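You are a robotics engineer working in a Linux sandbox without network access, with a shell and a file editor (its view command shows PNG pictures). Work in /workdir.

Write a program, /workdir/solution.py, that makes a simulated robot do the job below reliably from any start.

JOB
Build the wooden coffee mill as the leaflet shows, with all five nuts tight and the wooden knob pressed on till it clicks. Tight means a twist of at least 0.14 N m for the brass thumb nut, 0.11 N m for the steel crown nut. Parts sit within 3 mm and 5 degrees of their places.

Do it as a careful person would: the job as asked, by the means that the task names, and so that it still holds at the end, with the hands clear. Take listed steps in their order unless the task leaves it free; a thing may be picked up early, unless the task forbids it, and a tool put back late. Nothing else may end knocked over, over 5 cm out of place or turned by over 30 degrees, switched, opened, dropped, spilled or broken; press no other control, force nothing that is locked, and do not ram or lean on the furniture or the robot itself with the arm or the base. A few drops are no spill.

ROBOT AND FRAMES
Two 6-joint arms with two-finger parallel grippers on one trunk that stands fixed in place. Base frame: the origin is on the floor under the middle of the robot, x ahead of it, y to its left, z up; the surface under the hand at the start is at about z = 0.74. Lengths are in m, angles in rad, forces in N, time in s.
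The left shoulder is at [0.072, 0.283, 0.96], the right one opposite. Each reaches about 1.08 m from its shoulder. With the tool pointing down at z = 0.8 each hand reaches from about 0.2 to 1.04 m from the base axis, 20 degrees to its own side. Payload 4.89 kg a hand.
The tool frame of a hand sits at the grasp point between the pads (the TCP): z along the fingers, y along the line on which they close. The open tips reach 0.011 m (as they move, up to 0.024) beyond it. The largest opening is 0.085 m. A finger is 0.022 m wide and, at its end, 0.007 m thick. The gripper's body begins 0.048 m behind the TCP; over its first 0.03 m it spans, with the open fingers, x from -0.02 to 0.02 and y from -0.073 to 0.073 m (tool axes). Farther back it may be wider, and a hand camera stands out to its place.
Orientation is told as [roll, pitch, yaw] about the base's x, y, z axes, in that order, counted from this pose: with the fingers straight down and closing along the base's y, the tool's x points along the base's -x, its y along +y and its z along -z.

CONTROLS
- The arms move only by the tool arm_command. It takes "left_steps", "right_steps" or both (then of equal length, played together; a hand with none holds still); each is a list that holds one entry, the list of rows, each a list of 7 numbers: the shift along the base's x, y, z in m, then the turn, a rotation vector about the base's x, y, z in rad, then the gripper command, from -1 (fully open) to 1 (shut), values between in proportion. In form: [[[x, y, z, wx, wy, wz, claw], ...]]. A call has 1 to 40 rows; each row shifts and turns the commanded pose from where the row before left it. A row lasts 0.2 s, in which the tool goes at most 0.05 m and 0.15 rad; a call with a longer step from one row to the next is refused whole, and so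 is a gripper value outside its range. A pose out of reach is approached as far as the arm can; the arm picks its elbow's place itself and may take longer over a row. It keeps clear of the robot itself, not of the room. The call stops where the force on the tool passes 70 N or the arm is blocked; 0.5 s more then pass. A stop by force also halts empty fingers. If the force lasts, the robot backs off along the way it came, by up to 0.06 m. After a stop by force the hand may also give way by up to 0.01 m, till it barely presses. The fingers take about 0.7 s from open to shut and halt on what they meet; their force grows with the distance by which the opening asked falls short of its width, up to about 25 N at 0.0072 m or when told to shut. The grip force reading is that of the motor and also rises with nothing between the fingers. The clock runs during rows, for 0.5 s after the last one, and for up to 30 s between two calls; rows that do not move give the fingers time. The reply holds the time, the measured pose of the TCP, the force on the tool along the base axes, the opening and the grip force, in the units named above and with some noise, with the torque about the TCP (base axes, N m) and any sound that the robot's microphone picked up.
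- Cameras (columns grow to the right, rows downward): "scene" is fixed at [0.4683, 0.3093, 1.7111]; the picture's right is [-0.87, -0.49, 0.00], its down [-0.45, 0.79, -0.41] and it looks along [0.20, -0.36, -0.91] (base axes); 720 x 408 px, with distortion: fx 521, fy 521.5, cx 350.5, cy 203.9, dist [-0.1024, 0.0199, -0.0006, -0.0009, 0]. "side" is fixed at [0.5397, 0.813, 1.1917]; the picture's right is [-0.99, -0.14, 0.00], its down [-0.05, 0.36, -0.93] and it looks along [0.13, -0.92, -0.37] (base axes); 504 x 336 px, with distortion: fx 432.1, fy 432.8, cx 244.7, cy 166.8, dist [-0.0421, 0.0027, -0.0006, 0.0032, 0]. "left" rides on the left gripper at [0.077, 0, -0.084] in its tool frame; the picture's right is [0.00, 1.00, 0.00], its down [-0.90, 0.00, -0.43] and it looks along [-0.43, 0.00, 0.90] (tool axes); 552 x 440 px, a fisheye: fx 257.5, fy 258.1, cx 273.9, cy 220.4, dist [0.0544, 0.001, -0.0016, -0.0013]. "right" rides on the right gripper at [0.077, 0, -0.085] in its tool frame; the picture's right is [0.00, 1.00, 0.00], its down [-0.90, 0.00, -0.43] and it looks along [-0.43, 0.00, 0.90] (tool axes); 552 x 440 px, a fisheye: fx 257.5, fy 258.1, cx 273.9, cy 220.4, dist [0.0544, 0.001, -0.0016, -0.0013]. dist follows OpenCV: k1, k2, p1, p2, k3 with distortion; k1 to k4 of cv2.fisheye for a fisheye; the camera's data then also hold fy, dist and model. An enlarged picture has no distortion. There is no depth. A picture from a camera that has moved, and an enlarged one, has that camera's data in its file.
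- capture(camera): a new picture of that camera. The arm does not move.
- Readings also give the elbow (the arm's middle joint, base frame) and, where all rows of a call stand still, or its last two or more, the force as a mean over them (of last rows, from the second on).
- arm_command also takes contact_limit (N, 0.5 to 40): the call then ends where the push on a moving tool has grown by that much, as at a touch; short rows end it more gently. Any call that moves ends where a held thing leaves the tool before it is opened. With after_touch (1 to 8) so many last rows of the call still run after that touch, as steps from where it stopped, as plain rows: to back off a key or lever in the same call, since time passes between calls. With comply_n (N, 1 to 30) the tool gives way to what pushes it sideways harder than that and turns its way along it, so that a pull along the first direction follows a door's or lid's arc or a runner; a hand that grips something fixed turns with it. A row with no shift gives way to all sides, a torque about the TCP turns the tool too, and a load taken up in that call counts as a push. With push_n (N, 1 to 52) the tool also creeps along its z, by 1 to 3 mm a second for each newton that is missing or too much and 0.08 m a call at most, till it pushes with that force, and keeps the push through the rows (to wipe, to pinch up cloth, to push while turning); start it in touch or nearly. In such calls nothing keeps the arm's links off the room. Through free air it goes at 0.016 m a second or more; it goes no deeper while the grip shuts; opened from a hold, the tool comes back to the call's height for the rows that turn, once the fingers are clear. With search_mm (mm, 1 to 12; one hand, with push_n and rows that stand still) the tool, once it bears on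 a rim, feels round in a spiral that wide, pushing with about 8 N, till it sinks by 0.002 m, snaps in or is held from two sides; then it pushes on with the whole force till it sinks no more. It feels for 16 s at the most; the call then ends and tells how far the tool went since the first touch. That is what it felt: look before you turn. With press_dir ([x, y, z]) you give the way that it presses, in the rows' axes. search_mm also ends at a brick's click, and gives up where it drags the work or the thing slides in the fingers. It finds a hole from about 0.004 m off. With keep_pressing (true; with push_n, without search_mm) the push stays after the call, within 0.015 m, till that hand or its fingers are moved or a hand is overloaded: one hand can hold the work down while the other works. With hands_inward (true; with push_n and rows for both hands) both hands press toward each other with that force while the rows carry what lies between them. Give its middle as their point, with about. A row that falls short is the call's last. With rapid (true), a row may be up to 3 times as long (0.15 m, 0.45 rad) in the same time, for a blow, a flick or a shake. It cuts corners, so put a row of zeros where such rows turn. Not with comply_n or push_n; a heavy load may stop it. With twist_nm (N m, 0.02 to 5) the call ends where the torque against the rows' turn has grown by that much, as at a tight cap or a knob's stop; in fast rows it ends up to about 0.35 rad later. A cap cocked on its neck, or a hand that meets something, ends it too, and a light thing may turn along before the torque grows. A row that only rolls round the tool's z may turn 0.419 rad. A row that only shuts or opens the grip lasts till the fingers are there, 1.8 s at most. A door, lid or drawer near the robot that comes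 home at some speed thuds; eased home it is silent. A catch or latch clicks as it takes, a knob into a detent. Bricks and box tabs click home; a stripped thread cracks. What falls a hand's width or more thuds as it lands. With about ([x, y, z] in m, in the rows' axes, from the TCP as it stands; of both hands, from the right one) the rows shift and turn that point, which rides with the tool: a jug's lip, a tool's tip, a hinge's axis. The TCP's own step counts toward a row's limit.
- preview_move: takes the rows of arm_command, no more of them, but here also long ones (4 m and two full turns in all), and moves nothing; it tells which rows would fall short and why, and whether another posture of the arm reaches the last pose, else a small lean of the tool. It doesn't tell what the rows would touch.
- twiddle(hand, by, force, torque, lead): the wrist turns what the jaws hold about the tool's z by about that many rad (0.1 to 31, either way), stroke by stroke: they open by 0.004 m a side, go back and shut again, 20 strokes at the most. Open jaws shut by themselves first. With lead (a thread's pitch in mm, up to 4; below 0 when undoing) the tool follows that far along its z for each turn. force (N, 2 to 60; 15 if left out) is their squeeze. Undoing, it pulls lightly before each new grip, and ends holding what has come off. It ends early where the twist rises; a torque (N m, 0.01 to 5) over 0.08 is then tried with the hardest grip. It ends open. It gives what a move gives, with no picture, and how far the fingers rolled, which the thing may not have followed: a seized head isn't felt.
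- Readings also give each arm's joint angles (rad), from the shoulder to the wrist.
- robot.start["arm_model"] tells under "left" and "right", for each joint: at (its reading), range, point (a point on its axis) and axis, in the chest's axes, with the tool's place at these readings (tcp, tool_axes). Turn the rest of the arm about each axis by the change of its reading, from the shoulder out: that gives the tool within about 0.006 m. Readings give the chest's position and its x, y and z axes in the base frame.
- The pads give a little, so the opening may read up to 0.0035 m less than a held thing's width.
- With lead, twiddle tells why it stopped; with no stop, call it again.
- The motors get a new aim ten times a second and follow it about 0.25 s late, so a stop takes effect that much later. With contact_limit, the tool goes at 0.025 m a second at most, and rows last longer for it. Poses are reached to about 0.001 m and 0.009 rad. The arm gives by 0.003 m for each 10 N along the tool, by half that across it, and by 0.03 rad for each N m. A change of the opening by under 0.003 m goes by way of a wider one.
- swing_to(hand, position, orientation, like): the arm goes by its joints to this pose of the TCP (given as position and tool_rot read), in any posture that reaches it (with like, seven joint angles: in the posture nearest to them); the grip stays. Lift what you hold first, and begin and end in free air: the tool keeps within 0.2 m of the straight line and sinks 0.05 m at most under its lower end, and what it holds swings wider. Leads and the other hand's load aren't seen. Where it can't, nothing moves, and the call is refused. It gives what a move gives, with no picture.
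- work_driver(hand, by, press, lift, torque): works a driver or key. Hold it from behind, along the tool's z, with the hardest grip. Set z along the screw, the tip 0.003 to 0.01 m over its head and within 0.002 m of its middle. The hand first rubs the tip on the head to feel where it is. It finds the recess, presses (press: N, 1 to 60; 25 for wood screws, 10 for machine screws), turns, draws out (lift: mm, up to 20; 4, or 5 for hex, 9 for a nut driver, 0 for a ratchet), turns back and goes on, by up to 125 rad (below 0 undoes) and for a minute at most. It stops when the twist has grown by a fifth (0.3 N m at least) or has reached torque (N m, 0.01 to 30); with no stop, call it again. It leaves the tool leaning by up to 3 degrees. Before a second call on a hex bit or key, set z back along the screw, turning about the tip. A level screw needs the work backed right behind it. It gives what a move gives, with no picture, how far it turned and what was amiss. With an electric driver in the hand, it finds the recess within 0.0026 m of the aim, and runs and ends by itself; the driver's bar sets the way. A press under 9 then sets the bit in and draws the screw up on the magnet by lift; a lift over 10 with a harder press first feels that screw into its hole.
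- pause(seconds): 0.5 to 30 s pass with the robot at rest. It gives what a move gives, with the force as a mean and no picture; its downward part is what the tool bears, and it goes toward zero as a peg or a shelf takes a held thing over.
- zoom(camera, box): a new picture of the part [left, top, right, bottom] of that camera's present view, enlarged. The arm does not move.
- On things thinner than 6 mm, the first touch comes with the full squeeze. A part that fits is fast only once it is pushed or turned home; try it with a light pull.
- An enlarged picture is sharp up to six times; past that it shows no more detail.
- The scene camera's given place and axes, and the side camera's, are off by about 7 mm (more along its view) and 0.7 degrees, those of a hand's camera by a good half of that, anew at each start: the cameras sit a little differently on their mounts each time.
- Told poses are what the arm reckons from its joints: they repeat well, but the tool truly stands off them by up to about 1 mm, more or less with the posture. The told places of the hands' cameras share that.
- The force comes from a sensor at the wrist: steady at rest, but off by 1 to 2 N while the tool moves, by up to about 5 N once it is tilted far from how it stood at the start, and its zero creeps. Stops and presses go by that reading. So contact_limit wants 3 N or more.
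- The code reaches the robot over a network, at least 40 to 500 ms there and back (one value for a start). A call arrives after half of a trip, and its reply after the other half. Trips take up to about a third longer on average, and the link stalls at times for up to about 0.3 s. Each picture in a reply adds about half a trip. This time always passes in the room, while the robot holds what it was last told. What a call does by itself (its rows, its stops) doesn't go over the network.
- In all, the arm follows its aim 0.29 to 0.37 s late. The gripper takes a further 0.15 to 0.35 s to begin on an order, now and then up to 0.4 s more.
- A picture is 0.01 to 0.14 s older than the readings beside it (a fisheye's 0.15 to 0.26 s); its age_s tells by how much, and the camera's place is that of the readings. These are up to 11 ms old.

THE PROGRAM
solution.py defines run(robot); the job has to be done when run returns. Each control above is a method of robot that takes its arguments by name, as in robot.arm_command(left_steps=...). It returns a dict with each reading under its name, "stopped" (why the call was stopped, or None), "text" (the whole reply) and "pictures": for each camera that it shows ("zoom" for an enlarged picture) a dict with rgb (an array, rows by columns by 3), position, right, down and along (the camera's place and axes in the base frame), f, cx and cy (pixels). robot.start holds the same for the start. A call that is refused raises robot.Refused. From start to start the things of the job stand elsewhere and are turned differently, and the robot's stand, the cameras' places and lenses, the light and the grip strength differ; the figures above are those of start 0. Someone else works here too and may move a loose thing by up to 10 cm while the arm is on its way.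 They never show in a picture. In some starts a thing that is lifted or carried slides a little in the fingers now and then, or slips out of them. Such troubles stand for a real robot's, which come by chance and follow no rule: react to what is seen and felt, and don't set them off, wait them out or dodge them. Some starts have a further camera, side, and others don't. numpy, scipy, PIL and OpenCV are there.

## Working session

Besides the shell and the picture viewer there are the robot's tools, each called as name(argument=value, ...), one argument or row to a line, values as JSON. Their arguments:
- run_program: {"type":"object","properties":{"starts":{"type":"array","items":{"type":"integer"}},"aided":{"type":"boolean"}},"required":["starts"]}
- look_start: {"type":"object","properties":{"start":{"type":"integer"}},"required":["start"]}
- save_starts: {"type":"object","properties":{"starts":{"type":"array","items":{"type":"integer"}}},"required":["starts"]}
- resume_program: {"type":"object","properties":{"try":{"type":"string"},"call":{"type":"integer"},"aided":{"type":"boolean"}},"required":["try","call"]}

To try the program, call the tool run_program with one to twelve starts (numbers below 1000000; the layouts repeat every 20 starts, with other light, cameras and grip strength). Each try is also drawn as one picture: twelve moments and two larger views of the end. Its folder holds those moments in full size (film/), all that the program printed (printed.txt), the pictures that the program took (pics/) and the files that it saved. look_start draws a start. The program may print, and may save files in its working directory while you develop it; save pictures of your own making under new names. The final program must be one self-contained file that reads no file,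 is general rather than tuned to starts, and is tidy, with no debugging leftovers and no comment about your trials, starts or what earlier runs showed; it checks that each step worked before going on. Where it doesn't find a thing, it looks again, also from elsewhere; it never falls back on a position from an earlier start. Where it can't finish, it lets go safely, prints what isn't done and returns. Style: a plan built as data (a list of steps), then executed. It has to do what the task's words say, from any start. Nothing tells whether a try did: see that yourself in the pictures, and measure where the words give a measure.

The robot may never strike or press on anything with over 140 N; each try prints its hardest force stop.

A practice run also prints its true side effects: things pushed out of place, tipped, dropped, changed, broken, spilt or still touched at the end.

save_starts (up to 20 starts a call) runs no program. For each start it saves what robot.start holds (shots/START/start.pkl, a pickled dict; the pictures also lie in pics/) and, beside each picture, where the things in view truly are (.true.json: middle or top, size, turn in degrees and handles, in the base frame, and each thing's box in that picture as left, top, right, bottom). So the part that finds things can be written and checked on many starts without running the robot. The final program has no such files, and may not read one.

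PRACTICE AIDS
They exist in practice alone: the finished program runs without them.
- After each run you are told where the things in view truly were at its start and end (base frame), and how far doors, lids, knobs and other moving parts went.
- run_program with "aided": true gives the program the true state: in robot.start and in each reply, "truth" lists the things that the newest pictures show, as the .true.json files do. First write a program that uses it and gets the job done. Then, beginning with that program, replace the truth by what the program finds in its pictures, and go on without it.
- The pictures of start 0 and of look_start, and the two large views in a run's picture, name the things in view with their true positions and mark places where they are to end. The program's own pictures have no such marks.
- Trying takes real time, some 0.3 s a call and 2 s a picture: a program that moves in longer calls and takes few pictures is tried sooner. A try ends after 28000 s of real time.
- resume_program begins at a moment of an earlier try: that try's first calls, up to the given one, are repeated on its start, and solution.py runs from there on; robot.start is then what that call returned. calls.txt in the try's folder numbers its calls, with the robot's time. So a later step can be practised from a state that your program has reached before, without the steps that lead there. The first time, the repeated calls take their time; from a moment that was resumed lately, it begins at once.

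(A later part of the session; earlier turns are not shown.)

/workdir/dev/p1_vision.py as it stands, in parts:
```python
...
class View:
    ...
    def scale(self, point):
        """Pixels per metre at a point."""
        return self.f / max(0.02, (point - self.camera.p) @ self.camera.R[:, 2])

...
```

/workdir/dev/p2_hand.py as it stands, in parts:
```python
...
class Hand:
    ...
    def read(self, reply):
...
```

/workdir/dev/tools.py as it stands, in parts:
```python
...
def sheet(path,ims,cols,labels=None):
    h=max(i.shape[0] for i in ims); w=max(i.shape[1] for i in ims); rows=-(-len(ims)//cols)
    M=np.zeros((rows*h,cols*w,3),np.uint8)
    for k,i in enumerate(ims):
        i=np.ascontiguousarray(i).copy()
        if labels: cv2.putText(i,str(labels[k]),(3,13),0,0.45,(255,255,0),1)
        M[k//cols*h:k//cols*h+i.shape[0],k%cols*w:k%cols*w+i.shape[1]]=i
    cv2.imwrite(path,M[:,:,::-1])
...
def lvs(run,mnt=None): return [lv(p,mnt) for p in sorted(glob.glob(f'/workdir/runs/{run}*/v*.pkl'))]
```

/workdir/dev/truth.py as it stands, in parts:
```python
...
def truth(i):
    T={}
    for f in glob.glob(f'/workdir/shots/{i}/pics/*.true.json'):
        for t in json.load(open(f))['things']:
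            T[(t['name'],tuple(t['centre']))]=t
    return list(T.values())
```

run_program(
  starts=[15,16,17,18,19],
  aided=true,
)

```text
start 15: the program ran to its end; ended at 29 s after 21 calls; force stops 0; side effects: none; picture: runs/010_start15/film.png
truly, at the start (base frame, m): mill frame middle [0.549, 0.049, 0.794], turned -30.0 degrees; grounds drawer middle [0.512, 0.237, 0.761], turned -128.0 degrees; mill wall panel middle [0.757, 0.178, 0.781], turned -101.0 degrees; mill wall panel middle [0.792, 0.171, 0.781], turned -101.0 degrees; mill wall panel middle [0.827, 0.165, 0.781], turned -101.0 degrees; mill front rail middle [0.721, 0.185, 0.759], turned -101.0 degrees; mill top plate middle [0.767, -0.018, 0.745], turned -93.0 degrees; steel ring burr middle [0.815, -0.169, 0.752], turned -98.0 degrees; burr spindle middle [0.811, 0.099, 0.806], turned -101.0 degrees; copper bean hopper middle [0.701, -0.266, 0.76], turned 178.0 degrees; steel spacer middle [0.533, -0.193, 0.746], turned 6.0 degrees; notched grind wheel middle [0.912, -0.284, 0.744], turned -141.0 degrees; black lock ring middle [0.669, -0.109, 0.744], turned 152.0 degrees; mill crank arm middle [0.727, -0.167, 0.753], turned -100.0 degrees; brass thumb nut middle [0.5, -0.143, 0.746], turned 177.0 degrees; brass thumb nut middle [0.455, -0.222, 0.746], turned -179.0 degrees
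truly, at the end (base frame, m): mill frame middle [0.549, 0.049, 0.794], turned -30.0 degrees; grounds drawer middle [0.512, 0.237, 0.761], turned -128.0 degrees; mill wall panel middle [0.757, 0.178, 0.781], turned -101.0 degrees; mill wall panel middle [0.792, 0.171, 0.781], turned -101.0 degrees; mill wall panel middle [0.827, 0.165, 0.781], turned -101.0 degrees; mill front rail middle [0.721, 0.185, 0.759], turned -101.0 degrees; mill top plate middle [0.767, -0.018, 0.745], turned -93.0 degrees; steel ring burr middle [0.815, -0.169, 0.752], turned -98.0 degrees; burr spindle middle [0.811, 0.099, 0.806], turned -101.0 degrees; copper bean hopper middle [0.701, -0.266, 0.76], turned 178.0 degrees; steel spacer middle [0.533, -0.193, 0.746], turned 6.0 degrees; notched grind wheel middle [0.912, -0.284, 0.744], turned -141.0 degrees; black lock ring middle [0.669, -0.109, 0.744], turned 152.0 degrees; mill crank arm middle [0.727, -0.167, 0.753], turned -100.0 degrees; brass thumb nut middle [0.5, -0.143, 0.746], turned 177.0 degrees; brass thumb nut middle [0.455, -0.222, 0.746], turned -179.0 degrees

start 16: the program ran to its end; ended at 27 s after 21 calls; force stops 0; side effects: none; picture: runs/010_start16/film.png
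truly, at the start (base frame, m): mill frame middle [0.709, 0.055, 0.794], turned -90.0 degrees; grounds drawer middle [0.551, 0.175, 0.761], turned -180.0 degrees; mill wall panel middle [0.768, 0.268, 0.781], turned -100.0 degrees; mill wall panel middle [0.804, 0.262, 0.781], turned -100.0 degrees; mill wall panel middle [0.839, 0.256, 0.781], turned -100.0 degrees; mill front rail middle [0.733, 0.274, 0.759], turned -100.0 degrees; mill top plate middle [0.847, 0.063, 0.745], turned -87.0 degrees; steel ring burr middle [0.852, -0.062, 0.752], turned -72.0 degrees; burr spindle middle [0.824, 0.19, 0.806], turned -100.0 degrees; copper bean hopper middle [0.875, -0.166, 0.76], turned -90.0 degrees; steel spacer middle [0.98, -0.244, 0.746], turned 110.0 degrees; notched grind wheel middle [0.667, -0.054, 0.744], turned -121.0 degrees; black lock ring middle [0.796, -0.264, 0.744], turned -117.0 degrees; mill crank arm middle [0.625, -0.149, 0.753], turned -100.0 degrees; brass thumb nut middle [0.77, -0.066, 0.746], turned -61.0 degrees; brass thumb nut middle [0.693, -0.163, 0.746], turned 31.0 degrees
truly, at the end (base frame, m): mill frame middle [0.709, 0.055, 0.794], turned -90.0 degrees; grounds drawer middle [0.551, 0.175, 0.761], turned -180.0 degrees; mill wall panel middle [0.768, 0.268, 0.781], turned -100.0 degrees; mill wall panel middle [0.804, 0.262, 0.781], turned -100.0 degrees; mill wall panel middle [0.839, 0.256, 0.781], turned -100.0 degrees; mill front rail middle [0.733, 0.274, 0.759], turned -100.0 degrees; mill top plate middle [0.847, 0.063, 0.745], turned -87.0 degrees; steel ring burr middle [0.852, -0.062, 0.752], turned -72.0 degrees; burr spindle middle [0.824, 0.19, 0.806], turned -100.0 degrees; copper bean hopper middle [0.875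, -0.166, 0.76], turned -90.0 degrees; steel spacer middle [0.98, -0.244, 0.746], turned 110.0 degrees; notched grind wheel middle [0.667, -0.054, 0.744], turned -121.0 degrees; black lock ring middle [0.796, -0.264, 0.744], turned -117.0 degrees; mill crank arm middle [0.625, -0.149, 0.753], turned -100.0 degrees; brass thumb nut middle [0.77, -0.066, 0.746], turned -61.0 degrees; brass thumb nut middle [0.693, -0.163, 0.746], turned 31.0 degrees

start 17: the program ran to its end; ended at 28 s after 21 calls; force stops 0; side effects: none; picture: runs/010_start17/film.png
truly, at the start (base frame, m): mill frame middle [0.475, -0.067, 0.794], turned -128.0 degrees; grounds drawer middle [0.576, 0.114, 0.761], turned 1.0 degrees; mill wall panel middle [0.707, 0.084, 0.781], turned -82.0 degrees; mill wall panel middle [0.743, 0.089, 0.781], turned -82.0 degrees; mill wall panel middle [0.778, 0.094, 0.781], turned -82.0 degrees; mill front rail middle [0.671, 0.079, 0.759], turned -82.0 degrees; mill top plate middle [0.756, -0.08, 0.745], turned -89.0 degrees; steel ring burr middle [0.775, -0.203, 0.752], turned -91.0 degrees; burr spindle middle [0.784, 0.026, 0.806], turned -82.0 degrees; copper bean hopper middle [0.771, -0.306, 0.76], turned -95.0 degrees; steel spacer middle [0.435, -0.3, 0.746], turned 104.0 degrees; notched grind wheel middle [0.687, -0.239, 0.744], turned -3.0 degrees; black lock ring middle [0.515, -0.327, 0.744], turned 40.0 degrees; mill crank arm middle [0.361, -0.237, 0.753], turned 110.0 degrees; brass thumb nut middle [0.654, -0.05, 0.746], turned -132.0 degrees; brass thumb nut middle [0.638, -0.385, 0.746], turned 112.0 degrees
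truly, at the end (base frame, m): mill frame middle [0.475, -0.067, 0.794], turned -128.0 degrees; grounds drawer middle [0.576, 0.114, 0.761], turned 1.0 degrees; mill wall panel middle [0.707, 0.084, 0.781], turned -82.0 degrees; mill wall panel middle [0.743, 0.089, 0.781], turned -82.0 degrees; mill wall panel middle [0.778, 0.094, 0.781], turned -82.0 degrees; mill front rail middle [0.671, 0.079, 0.759], turned -82.0 degrees; mill top plate middle [0.756, -0.08, 0.745], turned -89.0 degrees; steel ring burr middle [0.775, -0.203, 0.752], turned -91.0 degrees; burr spindle middle [0.784, 0.026, 0.806], turned -82.0 degrees; copper bean hopper middle [0.771, -0.306, 0.76], turned -95.0 degrees; steel spacer middle [0.435, -0.3, 0.746], turned 104.0 degrees; notched grind wheel middle [0.687, -0.239, 0.744], turned -3.0 degrees; black lock ring middle [0.515, -0.327, 0.744], turned 40.0 degrees; mill crank arm middle [0.361, -0.237, 0.753], turned 110.0 degrees; brass thumb nut middle [0.654, -0.05, 0.746], turned -132.0 degrees; brass thumb nut middle [0.638, -0.385, 0.746], turned 112.0 degrees

start 18: the program ran to its end; ended at 23 s after 21 calls; force stops 0; side effects: none; picture: runs/010_start18/film.png
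truly, at the start (base frame, m): mill frame middle [0.662, -0.058, 0.794], turned -92.0 degrees; grounds drawer middle [0.495, 0.145, 0.761], turned 139.0 degrees; mill wall panel middle [0.75, 0.175, 0.781], turned -101.0 degrees; mill wall panel middle [0.786, 0.168, 0.781], turned -101.0 degrees; mill wall panel middle [0.821, 0.162, 0.781], turned -101.0 degrees; mill front rail middle [0.715, 0.182, 0.759], turned -101.0 degrees; mill top plate middle [0.811, -0.028, 0.745], turned -90.0 degrees; steel ring burr middle [0.68, -0.238, 0.752], turned -20.0 degrees; burr spindle middle [0.805, 0.096, 0.806], turned -101.0 degrees; copper bean hopper middle [0.825, -0.187, 0.76], turned -90.0 degrees; steel spacer middle [0.5, -0.287, 0.746], turned -149.0 degrees; notched grind wheel middle [0.547, -0.164, 0.744], turned 13.0 degrees; black lock ring middle [0.511, 0.049, 0.744], turned 74.0 degrees; mill crank arm middle [0.733, -0.334, 0.753], turned 38.0 degrees; brass thumb nut middle [0.561, -0.078, 0.746], turned -179.0 degrees; brass thumb nut middle [0.684, -0.162, 0.746], turned 92.0 degrees
truly, at the end (base frame, m): mill frame middle [0.662, -0.058, 0.794], turned -92.0 degrees; grounds drawer middle [0.495, 0.145, 0.761], turned 139.0 degrees; mill wall panel middle [0.75, 0.175, 0.781], turned -101.0 degrees; mill wall panel middle [0.786, 0.168, 0.781], turned -101.0 degrees; mill wall panel middle [0.821, 0.162, 0.781], turned -101.0 degrees; mill front rail middle [0.715, 0.182, 0.759], turned -101.0 degrees; mill top plate middle [0.811, -0.028, 0.745], turned -90.0 degrees; steel ring burr middle [0.68, -0.238, 0.752], turned -20.0 degrees; burr spindle middle [0.805, 0.096, 0.806], turned -101.0 degrees; copper bean hopper middle [0.825,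 -0.187, 0.76], turned -90.0 degrees; steel spacer middle [0.5, -0.287, 0.746], turned -149.0 degrees; notched grind wheel middle [0.547, -0.164, 0.744], turned 13.0 degrees; black lock ring middle [0.511, 0.049, 0.744], turned 74.0 degrees; mill crank arm middle [0.733, -0.334, 0.753], turned 38.0 degrees; brass thumb nut middle [0.561, -0.078, 0.746], turned -179.0 degrees; brass thumb nut middle [0.684, -0.162, 0.746], turned 92.0 degrees

start 19: the program ran to its end; ended at 27 s after 21 calls; force stops 0; side effects: none; picture: runs/010_start19/film.png
truly, at the start (base frame, m): mill frame middle [0.516, 0.017, 0.794], turned -92.0 degrees; grounds drawer middle [0.462, 0.226, 0.761], turned -115.0 degrees; mill wall panel middle [0.597, 0.208, 0.781], turned -90.0 degrees; mill wall panel middle [0.633, 0.208, 0.781], turned -90.0 degrees; mill wall panel middle [0.669, 0.208, 0.781], turned -90.0 degrees; mill front rail middle [0.561, 0.208, 0.759], turned -90.0 degrees; mill top plate middle [0.708, 0.005, 0.745], turned -90.0 degrees; steel ring burr middle [0.702, -0.103, 0.752], turned -131.0 degrees; burr spindle middle [0.665, 0.14, 0.806], turned -90.0 degrees; copper bean hopper middle [0.568, -0.178, 0.76], turned 92.0 degrees; steel spacer middle [0.733, -0.194, 0.746], turned -118.0 degrees; notched grind wheel middle [0.357, -0.068, 0.744], turned 161.0 degrees; black lock ring middle [0.454, -0.118, 0.744], turned 162.0 degrees; mill crank arm middle [0.613, -0.28, 0.753], turned -46.0 degrees; brass thumb nut middle [0.471, -0.25, 0.746], turned 79.0 degrees; brass thumb nut middle [0.503, 0.128, 0.746], turned 71.0 degrees
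truly, at the end (base frame, m): mill frame middle [0.516, 0.017, 0.794], turned -92.0 degrees; grounds drawer middle [0.462, 0.226, 0.761], turned -115.0 degrees; mill wall panel middle [0.597, 0.208, 0.781], turned -90.0 degrees; mill wall panel middle [0.633, 0.208, 0.781], turned -90.0 degrees; mill wall panel middle [0.669, 0.208, 0.781], turned -90.0 degrees; mill front rail middle [0.561, 0.208, 0.759], turned -90.0 degrees; mill top plate middle [0.708, 0.005, 0.745], turned -90.0 degrees; steel ring burr middle [0.702, -0.103, 0.752], turned -131.0 degrees; burr spindle middle [0.665, 0.14, 0.806], turned -90.0 degrees; copper bean hopper middle [0.568, -0.178, 0.76], turned 92.0 degrees; steel spacer middle [0.733, -0.194, 0.746], turned -118.0 degrees; notched grind wheel middle [0.357, -0.068, 0.744], turned 161.0 degrees; black lock ring middle [0.454, -0.118, 0.744], turned 162.0 degrees; mill crank arm middle [0.613, -0.28, 0.753], turned -46.0 degrees; brass thumb nut middle [0.471, -0.25, 0.746], turned 79.0 degrees; brass thumb nut middle [0.503, 0.128, 0.746], turned 71.0 degrees
```

```bash
cd /workdir; ls; ls dev; cat dev/build.sh; cat dev/p0_head.py dev/p1_vision.py
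```

```text
__pycache__
dev
my
pics
runs
shots
solution.py
start0
F0.pkl
build.sh
cal0.pkl
cal_an.py
dbg.py
geo1.py
geo2.py
geo3.py
geo4.py
lib0.py
mont.py
p0_head.py
p1_vision.py
p2_hand.py
t.py
t_survey.py
tools.py
truth.py
#!/bin/bash
cd /workdir; cat dev/p[0-9]_*.py > solution.py; for f in "$@"; do cat dev/$f.py >> solution.py; done; python3 -m py_compile solution.py && wc -l solution.py
import functools
import math
import operator

import cv2
import numpy as np
from scipy.optimize import least_squares
from scipy.spatial.transform import Rotation

FAINT_EDGE = 0.06
TABLE = 0.74
YAW_MIDDLE = 0.35
# ---------------------------------------------------------------- geometry

UP = np.array([0.0, 0.0, 1.0])


def rot_z(angle):
    c, s = math.cos(angle), math.sin(angle)
    return np.array([[c, -s, 0.0], [s, c, 0.0], [0.0, 0.0, 1.0]])


def rot_vec(vector):
    return Rotation.from_rotvec(vector).as_matrix()


def wrap(angle, period=2 * math.pi):
    return (angle + period / 2) % period - period / 2


def flat(vector):
    """The length of a vector as seen from above."""
    return math.hypot(vector[0], vector[1])


class Pose:
    """A rigid placement: a point p and a rotation R."""

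    def __init__(self, p=(0.0, 0.0, 0.0), R=None):
        self.p = np.array(p, float)
        self.R = np.eye(3) if R is None else np.array(R, float)

    @staticmethod
    def level(p, yaw=0.0):
        return Pose(p, rot_z(yaw))

    def __mul__(self, other):
        return Pose(self.p + self.R @ other.p, self.R @ other.R)

    def __call__(self, points):
        return np.asarray(points, float) @ self.R.T + self.p

    def inverse(self):
        return Pose(-self.R.T @ self.p, self.R.T)

    def shifted(self, x=0.0, y=0.0, z=0.0):
        """The same pose, moved along the base axes."""
        return Pose(self.p + (x, y, z), self.R)

    def nudged(self, twist):
        """The pose moved by twist[:3] and turned about its own point by twist[3:]."""
        return Pose(self.p + twist[:3], rot_vec(twist[3:]) @ self.R)

    @property
    def yaw(self):
        return math.atan2(self.R[1, 0] - self.R[0, 1], self.R[0, 0] + self.R[1, 1])

    @property
    def tilt(self):
        return math.acos(min(1.0, self.R[2, 2]))


# ---------------------------------------------------------------- outlines

class Outline:
    """Edges of a part as sample points with their tangents, in the part's own axes."""

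    def __init__(self, points, tangents):
        self.points, self.tangents = np.asarray(points, float), np.asarray(tangents, float)

    def __add__(self, other):
        return Outline(np.vstack([self.points, other.points]), np.vstack([self.tangents, other.tangents]))

    def __len__(self):
        return len(self.points)

    def placed(self, pose):
        return Outline(pose(self.points), self.tangents @ pose.R.T)

    def only(self, keep):
        return Outline(self.points[keep], self.tangents[keep])


def circle(radius, z, x=0.0, y=0.0, count=None):
    a = np.linspace(0, 2 * math.pi, count or int(np.clip(radius * 5000, 24, 96)), endpoint=False)
    return Outline(np.c_[x + radius * np.cos(a), y + radius * np.sin(a), np.full(len(a), z)],
                   np.c_[-np.sin(a), np.cos(a), np.zeros(len(a))])


def line(a, b, spacing=0.0015):
    a, b = np.array(a, float), np.array(b, float)
    length = np.linalg.norm(b - a)
    count = max(3, int(length / spacing))
    s = (np.arange(count)[:, None] + 1.0) / (count + 1)
    return Outline(a + s * (b - a), np.tile((b - a) / length, (count, 1)))


def joined(outlines):
    return functools.reduce(operator.add, outlines)


def rectangle(x0, x1, y0, y1, z, spacing=0.0015):
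    corners = [(x0, y0, z), (x1, y0, z), (x1, y1, z), (x0, y1, z)]
    return joined(line(corners[k - 1], corners[k], spacing) for k in range(4))


# ---------------------------------------------------------------- pictures

def sample(image, uv):
    """Bilinear samples of an image at pixel places uv (..., 2); zero outside of it."""
    places = np.asarray(uv, np.float32).reshape(-1, 2)
    count = len(places)
    padded = np.zeros((-(-count // 1024) * 1024, 2), np.float32)
    padded[:count] = places
    values = cv2.remap(image, padded.reshape(-1, 1024, 2), None, cv2.INTER_LINEAR)
    return values.reshape(len(padded), -1)[:count].reshape(uv.shape[:-1] + image.shape[2:])


def camera_pose(picture):
    axes = np.array([picture["right"], picture["down"], picture["along"]], float).T
    return Pose(picture["position"], Rotation.from_matrix(axes).as_matrix())


class View:
    """An enlarged (undistorted) picture of a hand's camera, and where that hand stood."""

    def __init__(self, picture, hand_pose, mount):
        self.rgb = np.ascontiguousarray(picture["rgb"], np.uint8)
        self.f, self.centre = float(picture["f"]), np.array([picture["cx"], picture["cy"]], float)
        self.hand_pose, self.camera = hand_pose, hand_pose * mount
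        self._gradients, self._fields = {}, {}

    def project(self, points):
        local = (np.asarray(points, float) - self.camera.p) @ self.camera.R
        return local[..., :2] / np.maximum(local[..., 2:], 1e-3) * self.f + self.centre

    def scale(self, point):
        """Pixels per metre at a point."""
        return self.f / max(0.02, (point - self.camera.p) @ self.camera.R[:, 2])

    def inside(self, uv, margin=3):
        rows, columns = self.rgb.shape[:2]
        return ((uv[..., 0] > margin) & (uv[..., 0] < columns - 1 - margin)
                & (uv[..., 1] > margin) & (uv[..., 1] < rows - 1 - margin))

    def colours(self, points):
        return sample(self.rgb, self.project(points)).astype(float)

    def gradients(self, blur):
        """Slopes of the logarithmic colours along columns and rows, scaled to the height of a step."""
        blur = round(blur, 1)
        if blur not in self._gradients:
            image = cv2.GaussianBlur(np.log(self.rgb.astype(np.float32) + 25.0), (0, 0), blur)
            gain = 2.5 * math.hypot(blur, 1.0) / 8
            self._gradients[blur] = (cv2.Sobel(image, cv2.CV_32F, 1, 0) * gain, cv2.Sobel(image, cv2.CV_32F, 0, 1) * gain)
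        return self._gradients[blur]

    def field(self, blur):
        """Edge direction as a doubled angle; its length nears one at any distinct edge."""
        blur = round(blur, 1)
        if blur not in self._fields:
            gx, gy = self.gradients(blur)
            xx, yy, xy = (gx * gx).sum(2), (gy * gy).sum(2), (gx * gy).sum(2)
            self._fields[blur] = np.dstack([xx - yy, 2 * xy]) / (xx + yy + FAINT_EDGE ** 2)[..., None]
        return self._fields[blur]

    def edge_places(self, outline):
        """Pixel places and unit normals of an outline that is given in the base frame."""
        uv = self.project(outline.points)
        along = self.project(outline.points + 1e-4 * outline.tangents) - uv
        along /= np.linalg.norm(along, axis=-1, keepdims=True) + 1e-12
        return uv, np.stack([along[..., 1], -along[..., 0]], -1)

    def agreement(self, outline, blur):
        """For each sample, how well the picture shows an edge of that direction there (-1 to 1)."""
        uv, n = self.edge_places(outline)
        field = sample(self.field(blur), uv)
        return field[..., 0] * (n[..., 0] ** 2 - n[..., 1] ** 2) + field[..., 1] * 2 * n[..., 0] * n[..., 1]

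    def nearest_edges(self, outline, reach):
        """For each sample: the pixel of the best edge within reach (m), the normal, and a weight."""
        uv, n = self.edge_places(outline)
        half = max(2.5, reach * self.scale(outline.points.mean(0)))
        steps = np.linspace(-half, half, 25)
        places = uv[:, None] + steps[None, :, None] * n[:, None]
        gx, gy = (sample(g, places) for g in self.gradients(float(np.clip(round(half / 5), 1.0, 3.0))))
        nx, ny = n[:, None, :1], n[:, None, 1:]
        across = np.linalg.norm(gx * nx + gy * ny, axis=2)
        strength = np.maximum(across - 0.7 * np.linalg.norm(gx * ny - gy * nx, axis=2), 0)
        middle = across[:, 1:-1]
        is_peak = (middle >= across[:, :-2]) & (middle > across[:, 2:])
        merit = np.sqrt(strength[:, 1:-1]) * is_peak * np.exp(-0.8 * (steps[1:-1] / half) ** 2)
        k = merit.argmax(1) + 1
        rows = np.arange(len(k))
        before, peak, after = across[rows, k - 1], across[rows, k], across[rows, k + 1]
        offset = steps[k] + (steps[1] - steps[0]) * np.clip(0.5 * (before - after) / (before - 2 * peak + after - 1e-9), -1, 1)
        weight = strength[rows, k] ** 2 / (strength[rows, k] ** 2 + FAINT_EDGE ** 2)
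        return uv + offset[:, None] * n, n, weight * (merit.max(1) > 0) * self.inside(uv, half)


def fit_outline(views, outline, pose, freedom, reaches=(0.0012, 0.0007, 0.0004, 0.0004)):
    """Draws an outline onto the edges of the views. freedom: the usual error of x, y, z and the three turns."""
    freedom = np.asarray(freedom, float)
    free = np.flatnonzero(freedom)
    moved = np.zeros(6)
    for reach in reaches:
        found = [(view, *view.nearest_edges(outline.placed(pose), reach)) for view in views]

        def misses(trial):
            return np.concatenate([((view.project(trial(outline.points)) - uv) * n).sum(1) / view.scale(pose.p)
                                   for view, uv, n, _ in found])

        weights = np.concatenate([entry[3] for entry in found])
        for _ in range(4):
            miss = misses(pose)
            slopes = np.array([(misses(pose.nudged(np.eye(6)[k] * 1e-5)) - miss) / 1e-5 for k in free]).T
            w = weights / (1 + (miss / (0.35 * reach)) ** 2) / (0.0006 ** 2)
            prior = 1 / freedom[free] ** 2
            step = np.zeros(6)
            step[free] = -np.linalg.solve(slopes.T @ (slopes * w[:, None]) + np.diag(prior),
                                          slopes.T @ (w * miss) + prior * moved[free])
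            pose, moved = pose.nudged(step), moved + step
    support = float(np.mean(weights * (np.abs(misses(pose)) < 0.00035)))
    return pose, support
```

```bash
cd /workdir; cat dev/p2_hand.py dev/dbg.py dev/t_survey.py dev/tools.py dev/truth.py dev/mont.py
```

```text
# ---------------------------------------------------------------- the hands

def fisheye_pixels(lens, local):
    """Where points, given in the camera's axes, lie in its plain picture."""
    radius = np.hypot(local[:, 0], local[:, 1]) + 1e-9
    angle = np.arctan2(radius, local[:, 2])
    bent = angle * (1 + sum(k * angle ** (2 * i + 2) for i, k in enumerate(lens["dist"])))
    return local[:, :2] * (bent / radius)[:, None] * (lens["f"], lens["fy"]) + (lens["cx"], lens["cy"])


class Hand:
    """One arm with its gripper and camera. Its pose has x away from the camera, y along the grip and z up the wrist."""

    def __init__(self, robot, side):
        self.robot, self.side = robot, side
        self.sign = 1 if side == "left" else -1
        self.claw, self.yaw = -1.0, 0.0
        self.read(robot.start)
        self.lens = robot.start["pictures"][side]
        self.mount = self.pose.inverse() * camera_pose(self.lens)

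    def read(self, reply):
        side = self.side
        self.reply = reply
        self.pose = Pose(reply[side + "_position"], Rotation.from_euler("xyz", reply[side + "_tool_rot"]).as_matrix())
        self.yaw += wrap(self.pose.yaw - self.yaw)
        self.opening = reply[side + "_opening"]
        self.force = np.array(reply.get(side + "_mean force", reply[side + "_contact_force"]), float)
        return reply

    def send(self, rows, **options):
        """Plays rows of [shift, turn] with the present claw; a stop ends them."""
        rows = [[float(value) for value in row] + [self.claw] for row in rows]
        for first in range(0, len(rows), 40):
            part = rows[first:first + 40]
            self.yaw += 0.5 * sum(row[5] for row in part)
            reply = self.read(self.robot.arm_command(**{self.side + "_steps": [part]}, **options))
            if reply["stopped"]:
                break
        return reply

    def rows_through(self, poses, speed=0.045):
        """Eased rows through the poses. Turns about the vertical never pass the wrist's stop."""
        rows, here, yaw = [], self.pose, self.yaw
        for pose in poses:
            goal_yaw = wrap(pose.yaw + self.sign * YAW_MIDDLE) - self.sign * YAW_MIDDLE
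            lean = [Rotation.from_matrix(rot_z(-a) @ p.R).as_rotvec() for a, p in ((yaw, here), (goal_yaw, pose))]
            turn = abs(goal_yaw - yaw) + np.linalg.norm(lean[1] - lean[0])
            length = max(np.linalg.norm(pose.p - here.p) / speed, turn / 0.14)
            weights = np.ones(max(1, math.ceil(length)))
            if length > 0.6:
                weights = np.r_[0.5, np.ones(max(0, math.ceil(length) - 1)), 0.5]
            last = here
            for s in np.cumsum(weights) / weights.sum():
                step = Pose(here.p + s * (pose.p - here.p),
                            rot_z(yaw + s * (goal_yaw - yaw)) @ rot_vec(lean[0] + s * (lean[1] - lean[0])))
                rows.append(np.r_[step.p - last.p, Rotation.from_matrix(step.R @ last.R.T).as_rotvec()])
                last = step
            here, yaw = pose, goal_yaw
        return rows

    def move(self, *poses, speed=0.045, rest=1, **options):
        return self.send(self.rows_through(poses, speed) + [np.zeros(6)] * rest, **options)

    def camera_at(self, point, yaw=0.0, pitch=0.0):
        """The hand's pose that brings its camera to a point."""
        R = rot_z(yaw) @ rot_vec([0.0, pitch, 0.0])
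        return Pose(np.asarray(point, float) - R @ self.mount.p, R)

    def look(self, points):
        """An enlarged picture that holds the points."""
        uv = fisheye_pixels(self.lens, (self.pose * self.mount).inverse()(np.asarray(points, float)))
        rows, columns = self.lens["rgb"].shape[:2]
        low = np.clip(np.floor(uv.min(0)), 0, (columns - 25, rows - 25))
        high = np.clip(np.ceil(uv.max(0)), low + 24, (columns - 1, rows - 1))
        reply = self.robot.zoom(camera=self.side, box=[int(v) for v in (*low, *high)])
        return View(reply["pictures"]["zoom"], self.pose, self.mount)


import pickle as _pk
_look=Hand.look; _N=[0]; TAG=['']
def _look2(self,points):
    v=_look(self,points); _N[0]+=1
    _pk.dump(dict(side=self.side,tag=TAG[0],hp=v.hand_pose.p,hR=v.hand_pose.R,mp=self.mount.p,mR=self.mount.R,f=v.f,cx=v.centre[0],cy=v.centre[1],
        jpg=cv2.imencode('.png',v.rgb)[1],t=self.reply['time'],opening=self.opening),open(f'v{_N[0]:03d}.pkl','wb'))
    return v
Hand.look=_look2
def square(x,y,hx,hy,z=TABLE): return [(x+a*hx,y+b*hy,z) for a in (-1,0,1) for b in (-1,0,1)]
def run(robot):
    L,R=Hand(robot,'left'),Hand(robot,'right')
    R.move(Pose.level([R.pose.p[0],R.pose.p[1],1.09]),Pose.level([0.52,-0.33,1.09]))
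    L.move(Pose.level([L.pose.p[0],L.pose.p[1],1.09]))
    rows=[(0.45,0,0.45),(0.66,0,0.68),(0.72,-0.25,0.90)]
    for H,y,rr in ((L,0.21,rows),(R,-0.33,rows),(R,-0.06,rows[::-1])):
        if H is R and y==-0.33: L.move(Pose.level([0.5,0.42,1.09]))
        for cx,pitch,x in rr:
            H.move(H.camera_at([cx,y,1.17],0,pitch))
            H.look(square(x,y,0.14,0.15))
import pickle,sys,json,glob,os
exec(open('/workdir/dev/p0_head.py').read()+open('/workdir/dev/p1_vision.py').read())
np.set_printoptions(precision=4,suppress=True,linewidth=160)
def mount(x): return Pose(x[:3],rot_vec(x[3:6]))
def load(path,E=None):
    d=json.load(open(path[:-4]+'.json')); d['rgb']=cv2.imread(path)[:,:,::-1].copy(); return View(d,E)
def rect(v,pose,half,res,ex=(1,0,0),ey=(0,1,0),grid=0.005,gain=1.0):
    hx,hy=(half,half) if np.isscalar(half) else half
    xs=np.arange(-hx,hx,res); ys=np.arange(hy,-hy,-res)
    X,Y=np.meshgrid(xs,ys); P=pose(X[...,None]*np.array(ex)+Y[...,None]*np.array(ey))
    im=np.clip(sample(v.rgb,v.project(P))*float(gain),0,255).astype(np.uint8).copy()
    if grid:
        for g in np.arange(-int(hx/grid),int(hx/grid)+1):
            for h in np.arange(-int(hy/grid),int(hy/grid)+1):
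                cv2.circle(im,(int(round((g*grid+hx)/res)),int(round((hy-h*grid)/res))),1,(255,0,0) if g==0 or h==0 else (0,255,0),-1)
    return im
def draw(v,O,im=None,col=(0,255,0),gain=1.0):
    im=np.clip(v.rgb*float(gain),0,255).astype(np.uint8) if im is None else im
    for u in v.project(O.points):
        if 0<=u[0]<im.shape[1]-1 and 0<=u[1]<im.shape[0]-1: im[int(round(u[1])),int(round(u[0]))]=col; im[int(round(u[1])),int(round(u[0]))+1 if u[0]<im.shape[1]-2 else 0]=col
    return im
def sheet(path,ims,cols,labels=None):
    h=max(i.shape[0] for i in ims); w=max(i.shape[1] for i in ims); rows=-(-len(ims)//cols)
    M=np.zeros((rows*h,cols*w,3),np.uint8)
    for k,i in enumerate(ims):
        i=np.ascontiguousarray(i).copy()
        if labels: cv2.putText(i,str(labels[k]),(3,13),0,0.45,(255,255,0),1)
        M[k//cols*h:k//cols*h+i.shape[0],k%cols*w:k%cols*w+i.shape[1]]=i
    cv2.imwrite(path,M[:,:,::-1])
def tri(obs):
    def res(x): return np.concatenate([(v.project(x)-np.array(uv))/v.scale(x) for v,uv in obs])
    s=least_squares(res,[0.7,0,0.78]); return s.x,np.abs(s.fun).max()
def onz(v,uv,z):
    d=v.camera.R@np.r_[(np.array(uv)-v.centre)/v.f,1]; return v.camera.p+d*(z-v.camera.p[2])/d[2]
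def lv(path,mnt=None):
    d=pickle.load(open(path,'rb')); v=View(dict(rgb=cv2.imdecode(d['jpg'],1),f=d['f'],cx=d['cx'],cy=d['cy']),Pose(d['hp'],d['hR']),mnt[d['side']] if mnt else Pose(d['mp'],d['mR'])); v.d=d; v.n=int(path[-7:-4]); return v
def lvs(run,mnt=None): return [lv(p,mnt) for p in sorted(glob.glob(f'/workdir/runs/{run}*/v*.pkl'))]
import json,glob
def truth(i):
    T={}
    for f in glob.glob(f'/workdir/shots/{i}/pics/*.true.json'):
        for t in json.load(open(f))['things']:
            T[(t['name'],tuple(t['centre']))]=t
    return list(T.values())
import sys,cv2,numpy as np
out=sys.argv[1]; cols=int(sys.argv[2]); fs=sys.argv[3:]
ims=[cv2.imread(f) for f in fs]
h=max(i.shape[0] for i in ims); w=max(i.shape[1] for i in ims)
rows=(len(ims)+cols-1)//cols
M=np.zeros((rows*h,cols*w,3),np.uint8)
for k,(i,f) in enumerate(zip(ims,fs)):
    i=i.copy(); cv2.putText(i,f.split('/')[-1][:-4],(4,14),0,0.45,(0,255,255),1)
    M[k//cols*h:k//cols*h+i.shape[0],k%cols*w:k%cols*w+i.shape[1]]=i
cv2.imwrite(out,M)
```

```bash
cd /workdir; ls my | head -80; ls runs; cat dev/cal_an.py; python3 -c "
exec(open('dev/truth.py').read())
for t in truth(0): print(t)
"
```

```text
leaf_all.png
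leaf_full.png
m.png
m2.png
m3.png
m4.png
scenes0.png
scenes1.png
scenes2.png
scenes3.png
002_start0
003_start0
004_start0
005_start0
006_start0
007_start0
008_start0
008_start10
008_start8
009_start1
009_start11
009_start12
009_start13
009_start14
009_start2
009_start3
009_start4
009_start5
009_start6
009_start7
009_start9
010_start15
010_start16
010_start17
010_start18
010_start19
import pickle,sys
exec(open('dev/p0_head.py').read()+open('dev/p1_vision.py').read())
D=pickle.load(open('runs/006_start0/cal.pkl','rb'))
init={'right':[2.08,-0.38,-5.77,-7.96,-3.96,0.67,-0.44,1.88,-1.26],'left':[1.84,-0.16,5.88,3.2,2.88,-6.16,-2.52,4.01,-0.88]}
out={}
for arm in ('right','left'):
  for name,O in (('hole',circle(0.00315,0)),('outer',circle(0.0107,0)),('both',circle(0.00315,0)+circle(0.0107,0))):
    x=np.array(init[arm])/1000
    for it in range(2):
        E=Pose(x[:3],rot_vec(x[3:6])); obs=[]
        for n,P,p,R,q,z in D:
            if n!=arm: continue
            v=View(z,E); ps,sup=fit_outline([v],O,Pose(np.array(P)+x[6:]),[.005,.005,0,0,0,0])
            obs.append((v,v.project(ps.p),sup)); P0=np.array(P)
        def res(x):
            E=Pose(x[:3],rot_vec(x[3:6])); r=[]
            for v,uv,_ in obs:
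                v.camera=v.told*E; r+=list((v.project(P0+x[6:])-uv)/v.scale(P0)*1000)
            return np.array(r)
        s=least_squares(res,x,x_scale=1e-3); x=s.x
    print(arm,name,np.round(x*1000,2),'rms',np.round(s.fun.std(),3),'sup',np.round(np.mean([o[2] for o in obs]),2))
  print(np.round(s.fun.reshape(-1,2).T,2)); out[arm]=x[:6]
pickle.dump(out,open('dev/cal0.pkl','wb'))
{'name': 'mill frame', 'centre': [0.719, 0.01, 0.794], 'size': [0.124, 0.124, 0.108], 'yaw': 91.0, 'tilt': 0, 'foot_top_z': [0.74, 0.848], 'box': [50, 163, 143, 247]}
{'name': 'grounds drawer', 'centre': [0.573, 0.11, 0.761], 'size': [0.068, 0.107, 0.042], 'yaw': -150.0, 'tilt': 0, 'foot_top_z': [0.74, 0.782], 'box': [99, 83, 171, 153]}
{'name': 'mill wall panel', 'centre': [0.833, 0.175, 0.781], 'size': [0.077, 0.006, 0.069], 'yaw': -91.0, 'tilt': 0, 'foot_top_z': [0.746, 0.815], 'box': [162, 250, 210, 272]}
{'name': 'mill wall panel', 'centre': [0.869, 0.174, 0.781], 'size': [0.077, 0.006, 0.069], 'yaw': -91.0, 'tilt': 0, 'foot_top_z': [0.746, 0.815], 'box': [174, 265, 212, 288]}
{'name': 'mill wall panel', 'centre': [0.905, 0.174, 0.781], 'size': [0.077, 0.006, 0.069], 'yaw': -91.0, 'tilt': 0, 'foot_top_z': [0.746, 0.815], 'box': [178, 279, 214, 302]}
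{'name': 'mill front rail', 'centre': [0.797, 0.176, 0.759], 'size': [0.077, 0.006, 0.025], 'yaw': -91.0, 'tilt': 0, 'foot_top_z': [0.746, 0.771], 'box': [166, 233, 209, 242]}
{'name': 'mill top plate', 'centre': [0.858, 0.005, 0.745], 'size': [0.114, 0.114, 0.01], 'yaw': -90.0, 'tilt': 0, 'foot_top_z': [0.74, 0.75], 'box': [94, 232, 151, 280]}
{'name': 'steel ring burr', 'centre': [0.737, -0.299, 0.752], 'size': [0.048, 0.048, 0.024], 'yaw': 25.0, 'tilt': 0, 'foot_top_z': [0.74, 0.764], 'box': [7, 199, 24, 220]}
{'name': 'burr spindle', 'centre': [0.9, 0.106, 0.806], 'size': [0.021, 0.021, 0.109], 'yaw': -91.0, 'tilt': 0, 'foot_top_z': [0.751, 0.86]}
{'name': 'copper bean hopper', 'centre': [0.859, -0.211, 0.76], 'size': [0.076, 0.076, 0.04], 'yaw': 66.0, 'tilt': 0, 'foot_top_z': [0.74, 0.78], 'box': [36, 240, 66, 273]}
{'name': 'steel spacer', 'centre': [0.592, -0.219, 0.746], 'size': [0.018, 0.018, 0.012], 'yaw': 93.0, 'tilt': 0, 'foot_top_z': [0.74, 0.752], 'box': [17, 141, 27, 152]}
{'name': 'notched grind wheel', 'centre': [0.767, -0.104, 0.744], 'size': [0.04, 0.04, 0.008], 'yaw': -13.0, 'tilt': 0, 'foot_top_z': [0.74, 0.748], 'box': [66, 209, 82, 228]}
{'name': 'black lock ring', 'centre': [0.565, -0.088, 0.744], 'size': [0.026, 0.026, 0.008], 'yaw': -153.0, 'tilt': 0, 'foot_top_z': [0.74, 0.748], 'box': [52, 117, 66, 134]}
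{'name': 'mill crank arm', 'centre': [0.496, -0.171, 0.753], 'size': [0.082, 0.02, 0.026], 'yaw': 32.0, 'tilt': 0, 'foot_top_z': [0.74, 0.766], 'box': [8, 72, 49, 125]}
{'name': 'brass thumb nut', 'centre': [0.647, -0.241, 0.746], 'size': [0.022, 0.022, 0.013], 'yaw': 93.0, 'tilt': 0, 'foot_top_z': [0.74, 0.753], 'box': [16, 165, 26, 177]}
{'name': 'brass thumb nut', 'centre': [0.85, -0.101, 0.746], 'size': [0.022, 0.022, 0.013], 'yaw': 143.0, 'tilt': 0, 'foot_top_z': [0.74, 0.753], 'box': [79, 246, 90, 257]}
```

View /workdir/start0/pics/000_scene.png

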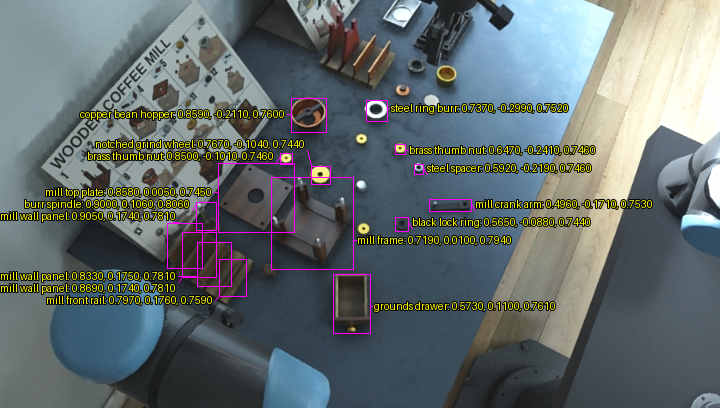

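```bash
cd /workdir; cat > dev/t.py <<'E'
exec(open('dev/tools.py').read())
vs=lvs('008_start0')
sheet('my/m.png',[v.rgb[::-1,::-1] for v in vs],3,[f'{v.n} f={v.f:.0f}' for v in vs])
for v in vs: print(v.camera.p, v.f, v.scale(np.array([v.camera.p[0],v.camera.p[1],0.74])))
E
python3 dev/t.py
```

```text
[0.4496 0.2096 1.1705] 590.1 1519.3615681178003
[0.6597 0.2096 1.1692] 606.0 1564.360063530322
[0.7207 0.2098 1.1711] 647.9 1942.3518160405097
[ 0.4508 -0.3296  1.1703] 596.5 1528.1378979224908
[ 0.6603 -0.3303  1.17  ] 607.3 1562.108574589553
[ 0.7193 -0.3299  1.1701] 646.4 1955.6842346589021
[ 0.7196 -0.0596  1.1694] 646.4 1955.6601282113975
[ 0.6597 -0.0596  1.1709] 609.5 1565.809364180116
[ 0.451  -0.0602  1.1688] 590.1 1520.5181040191578
```

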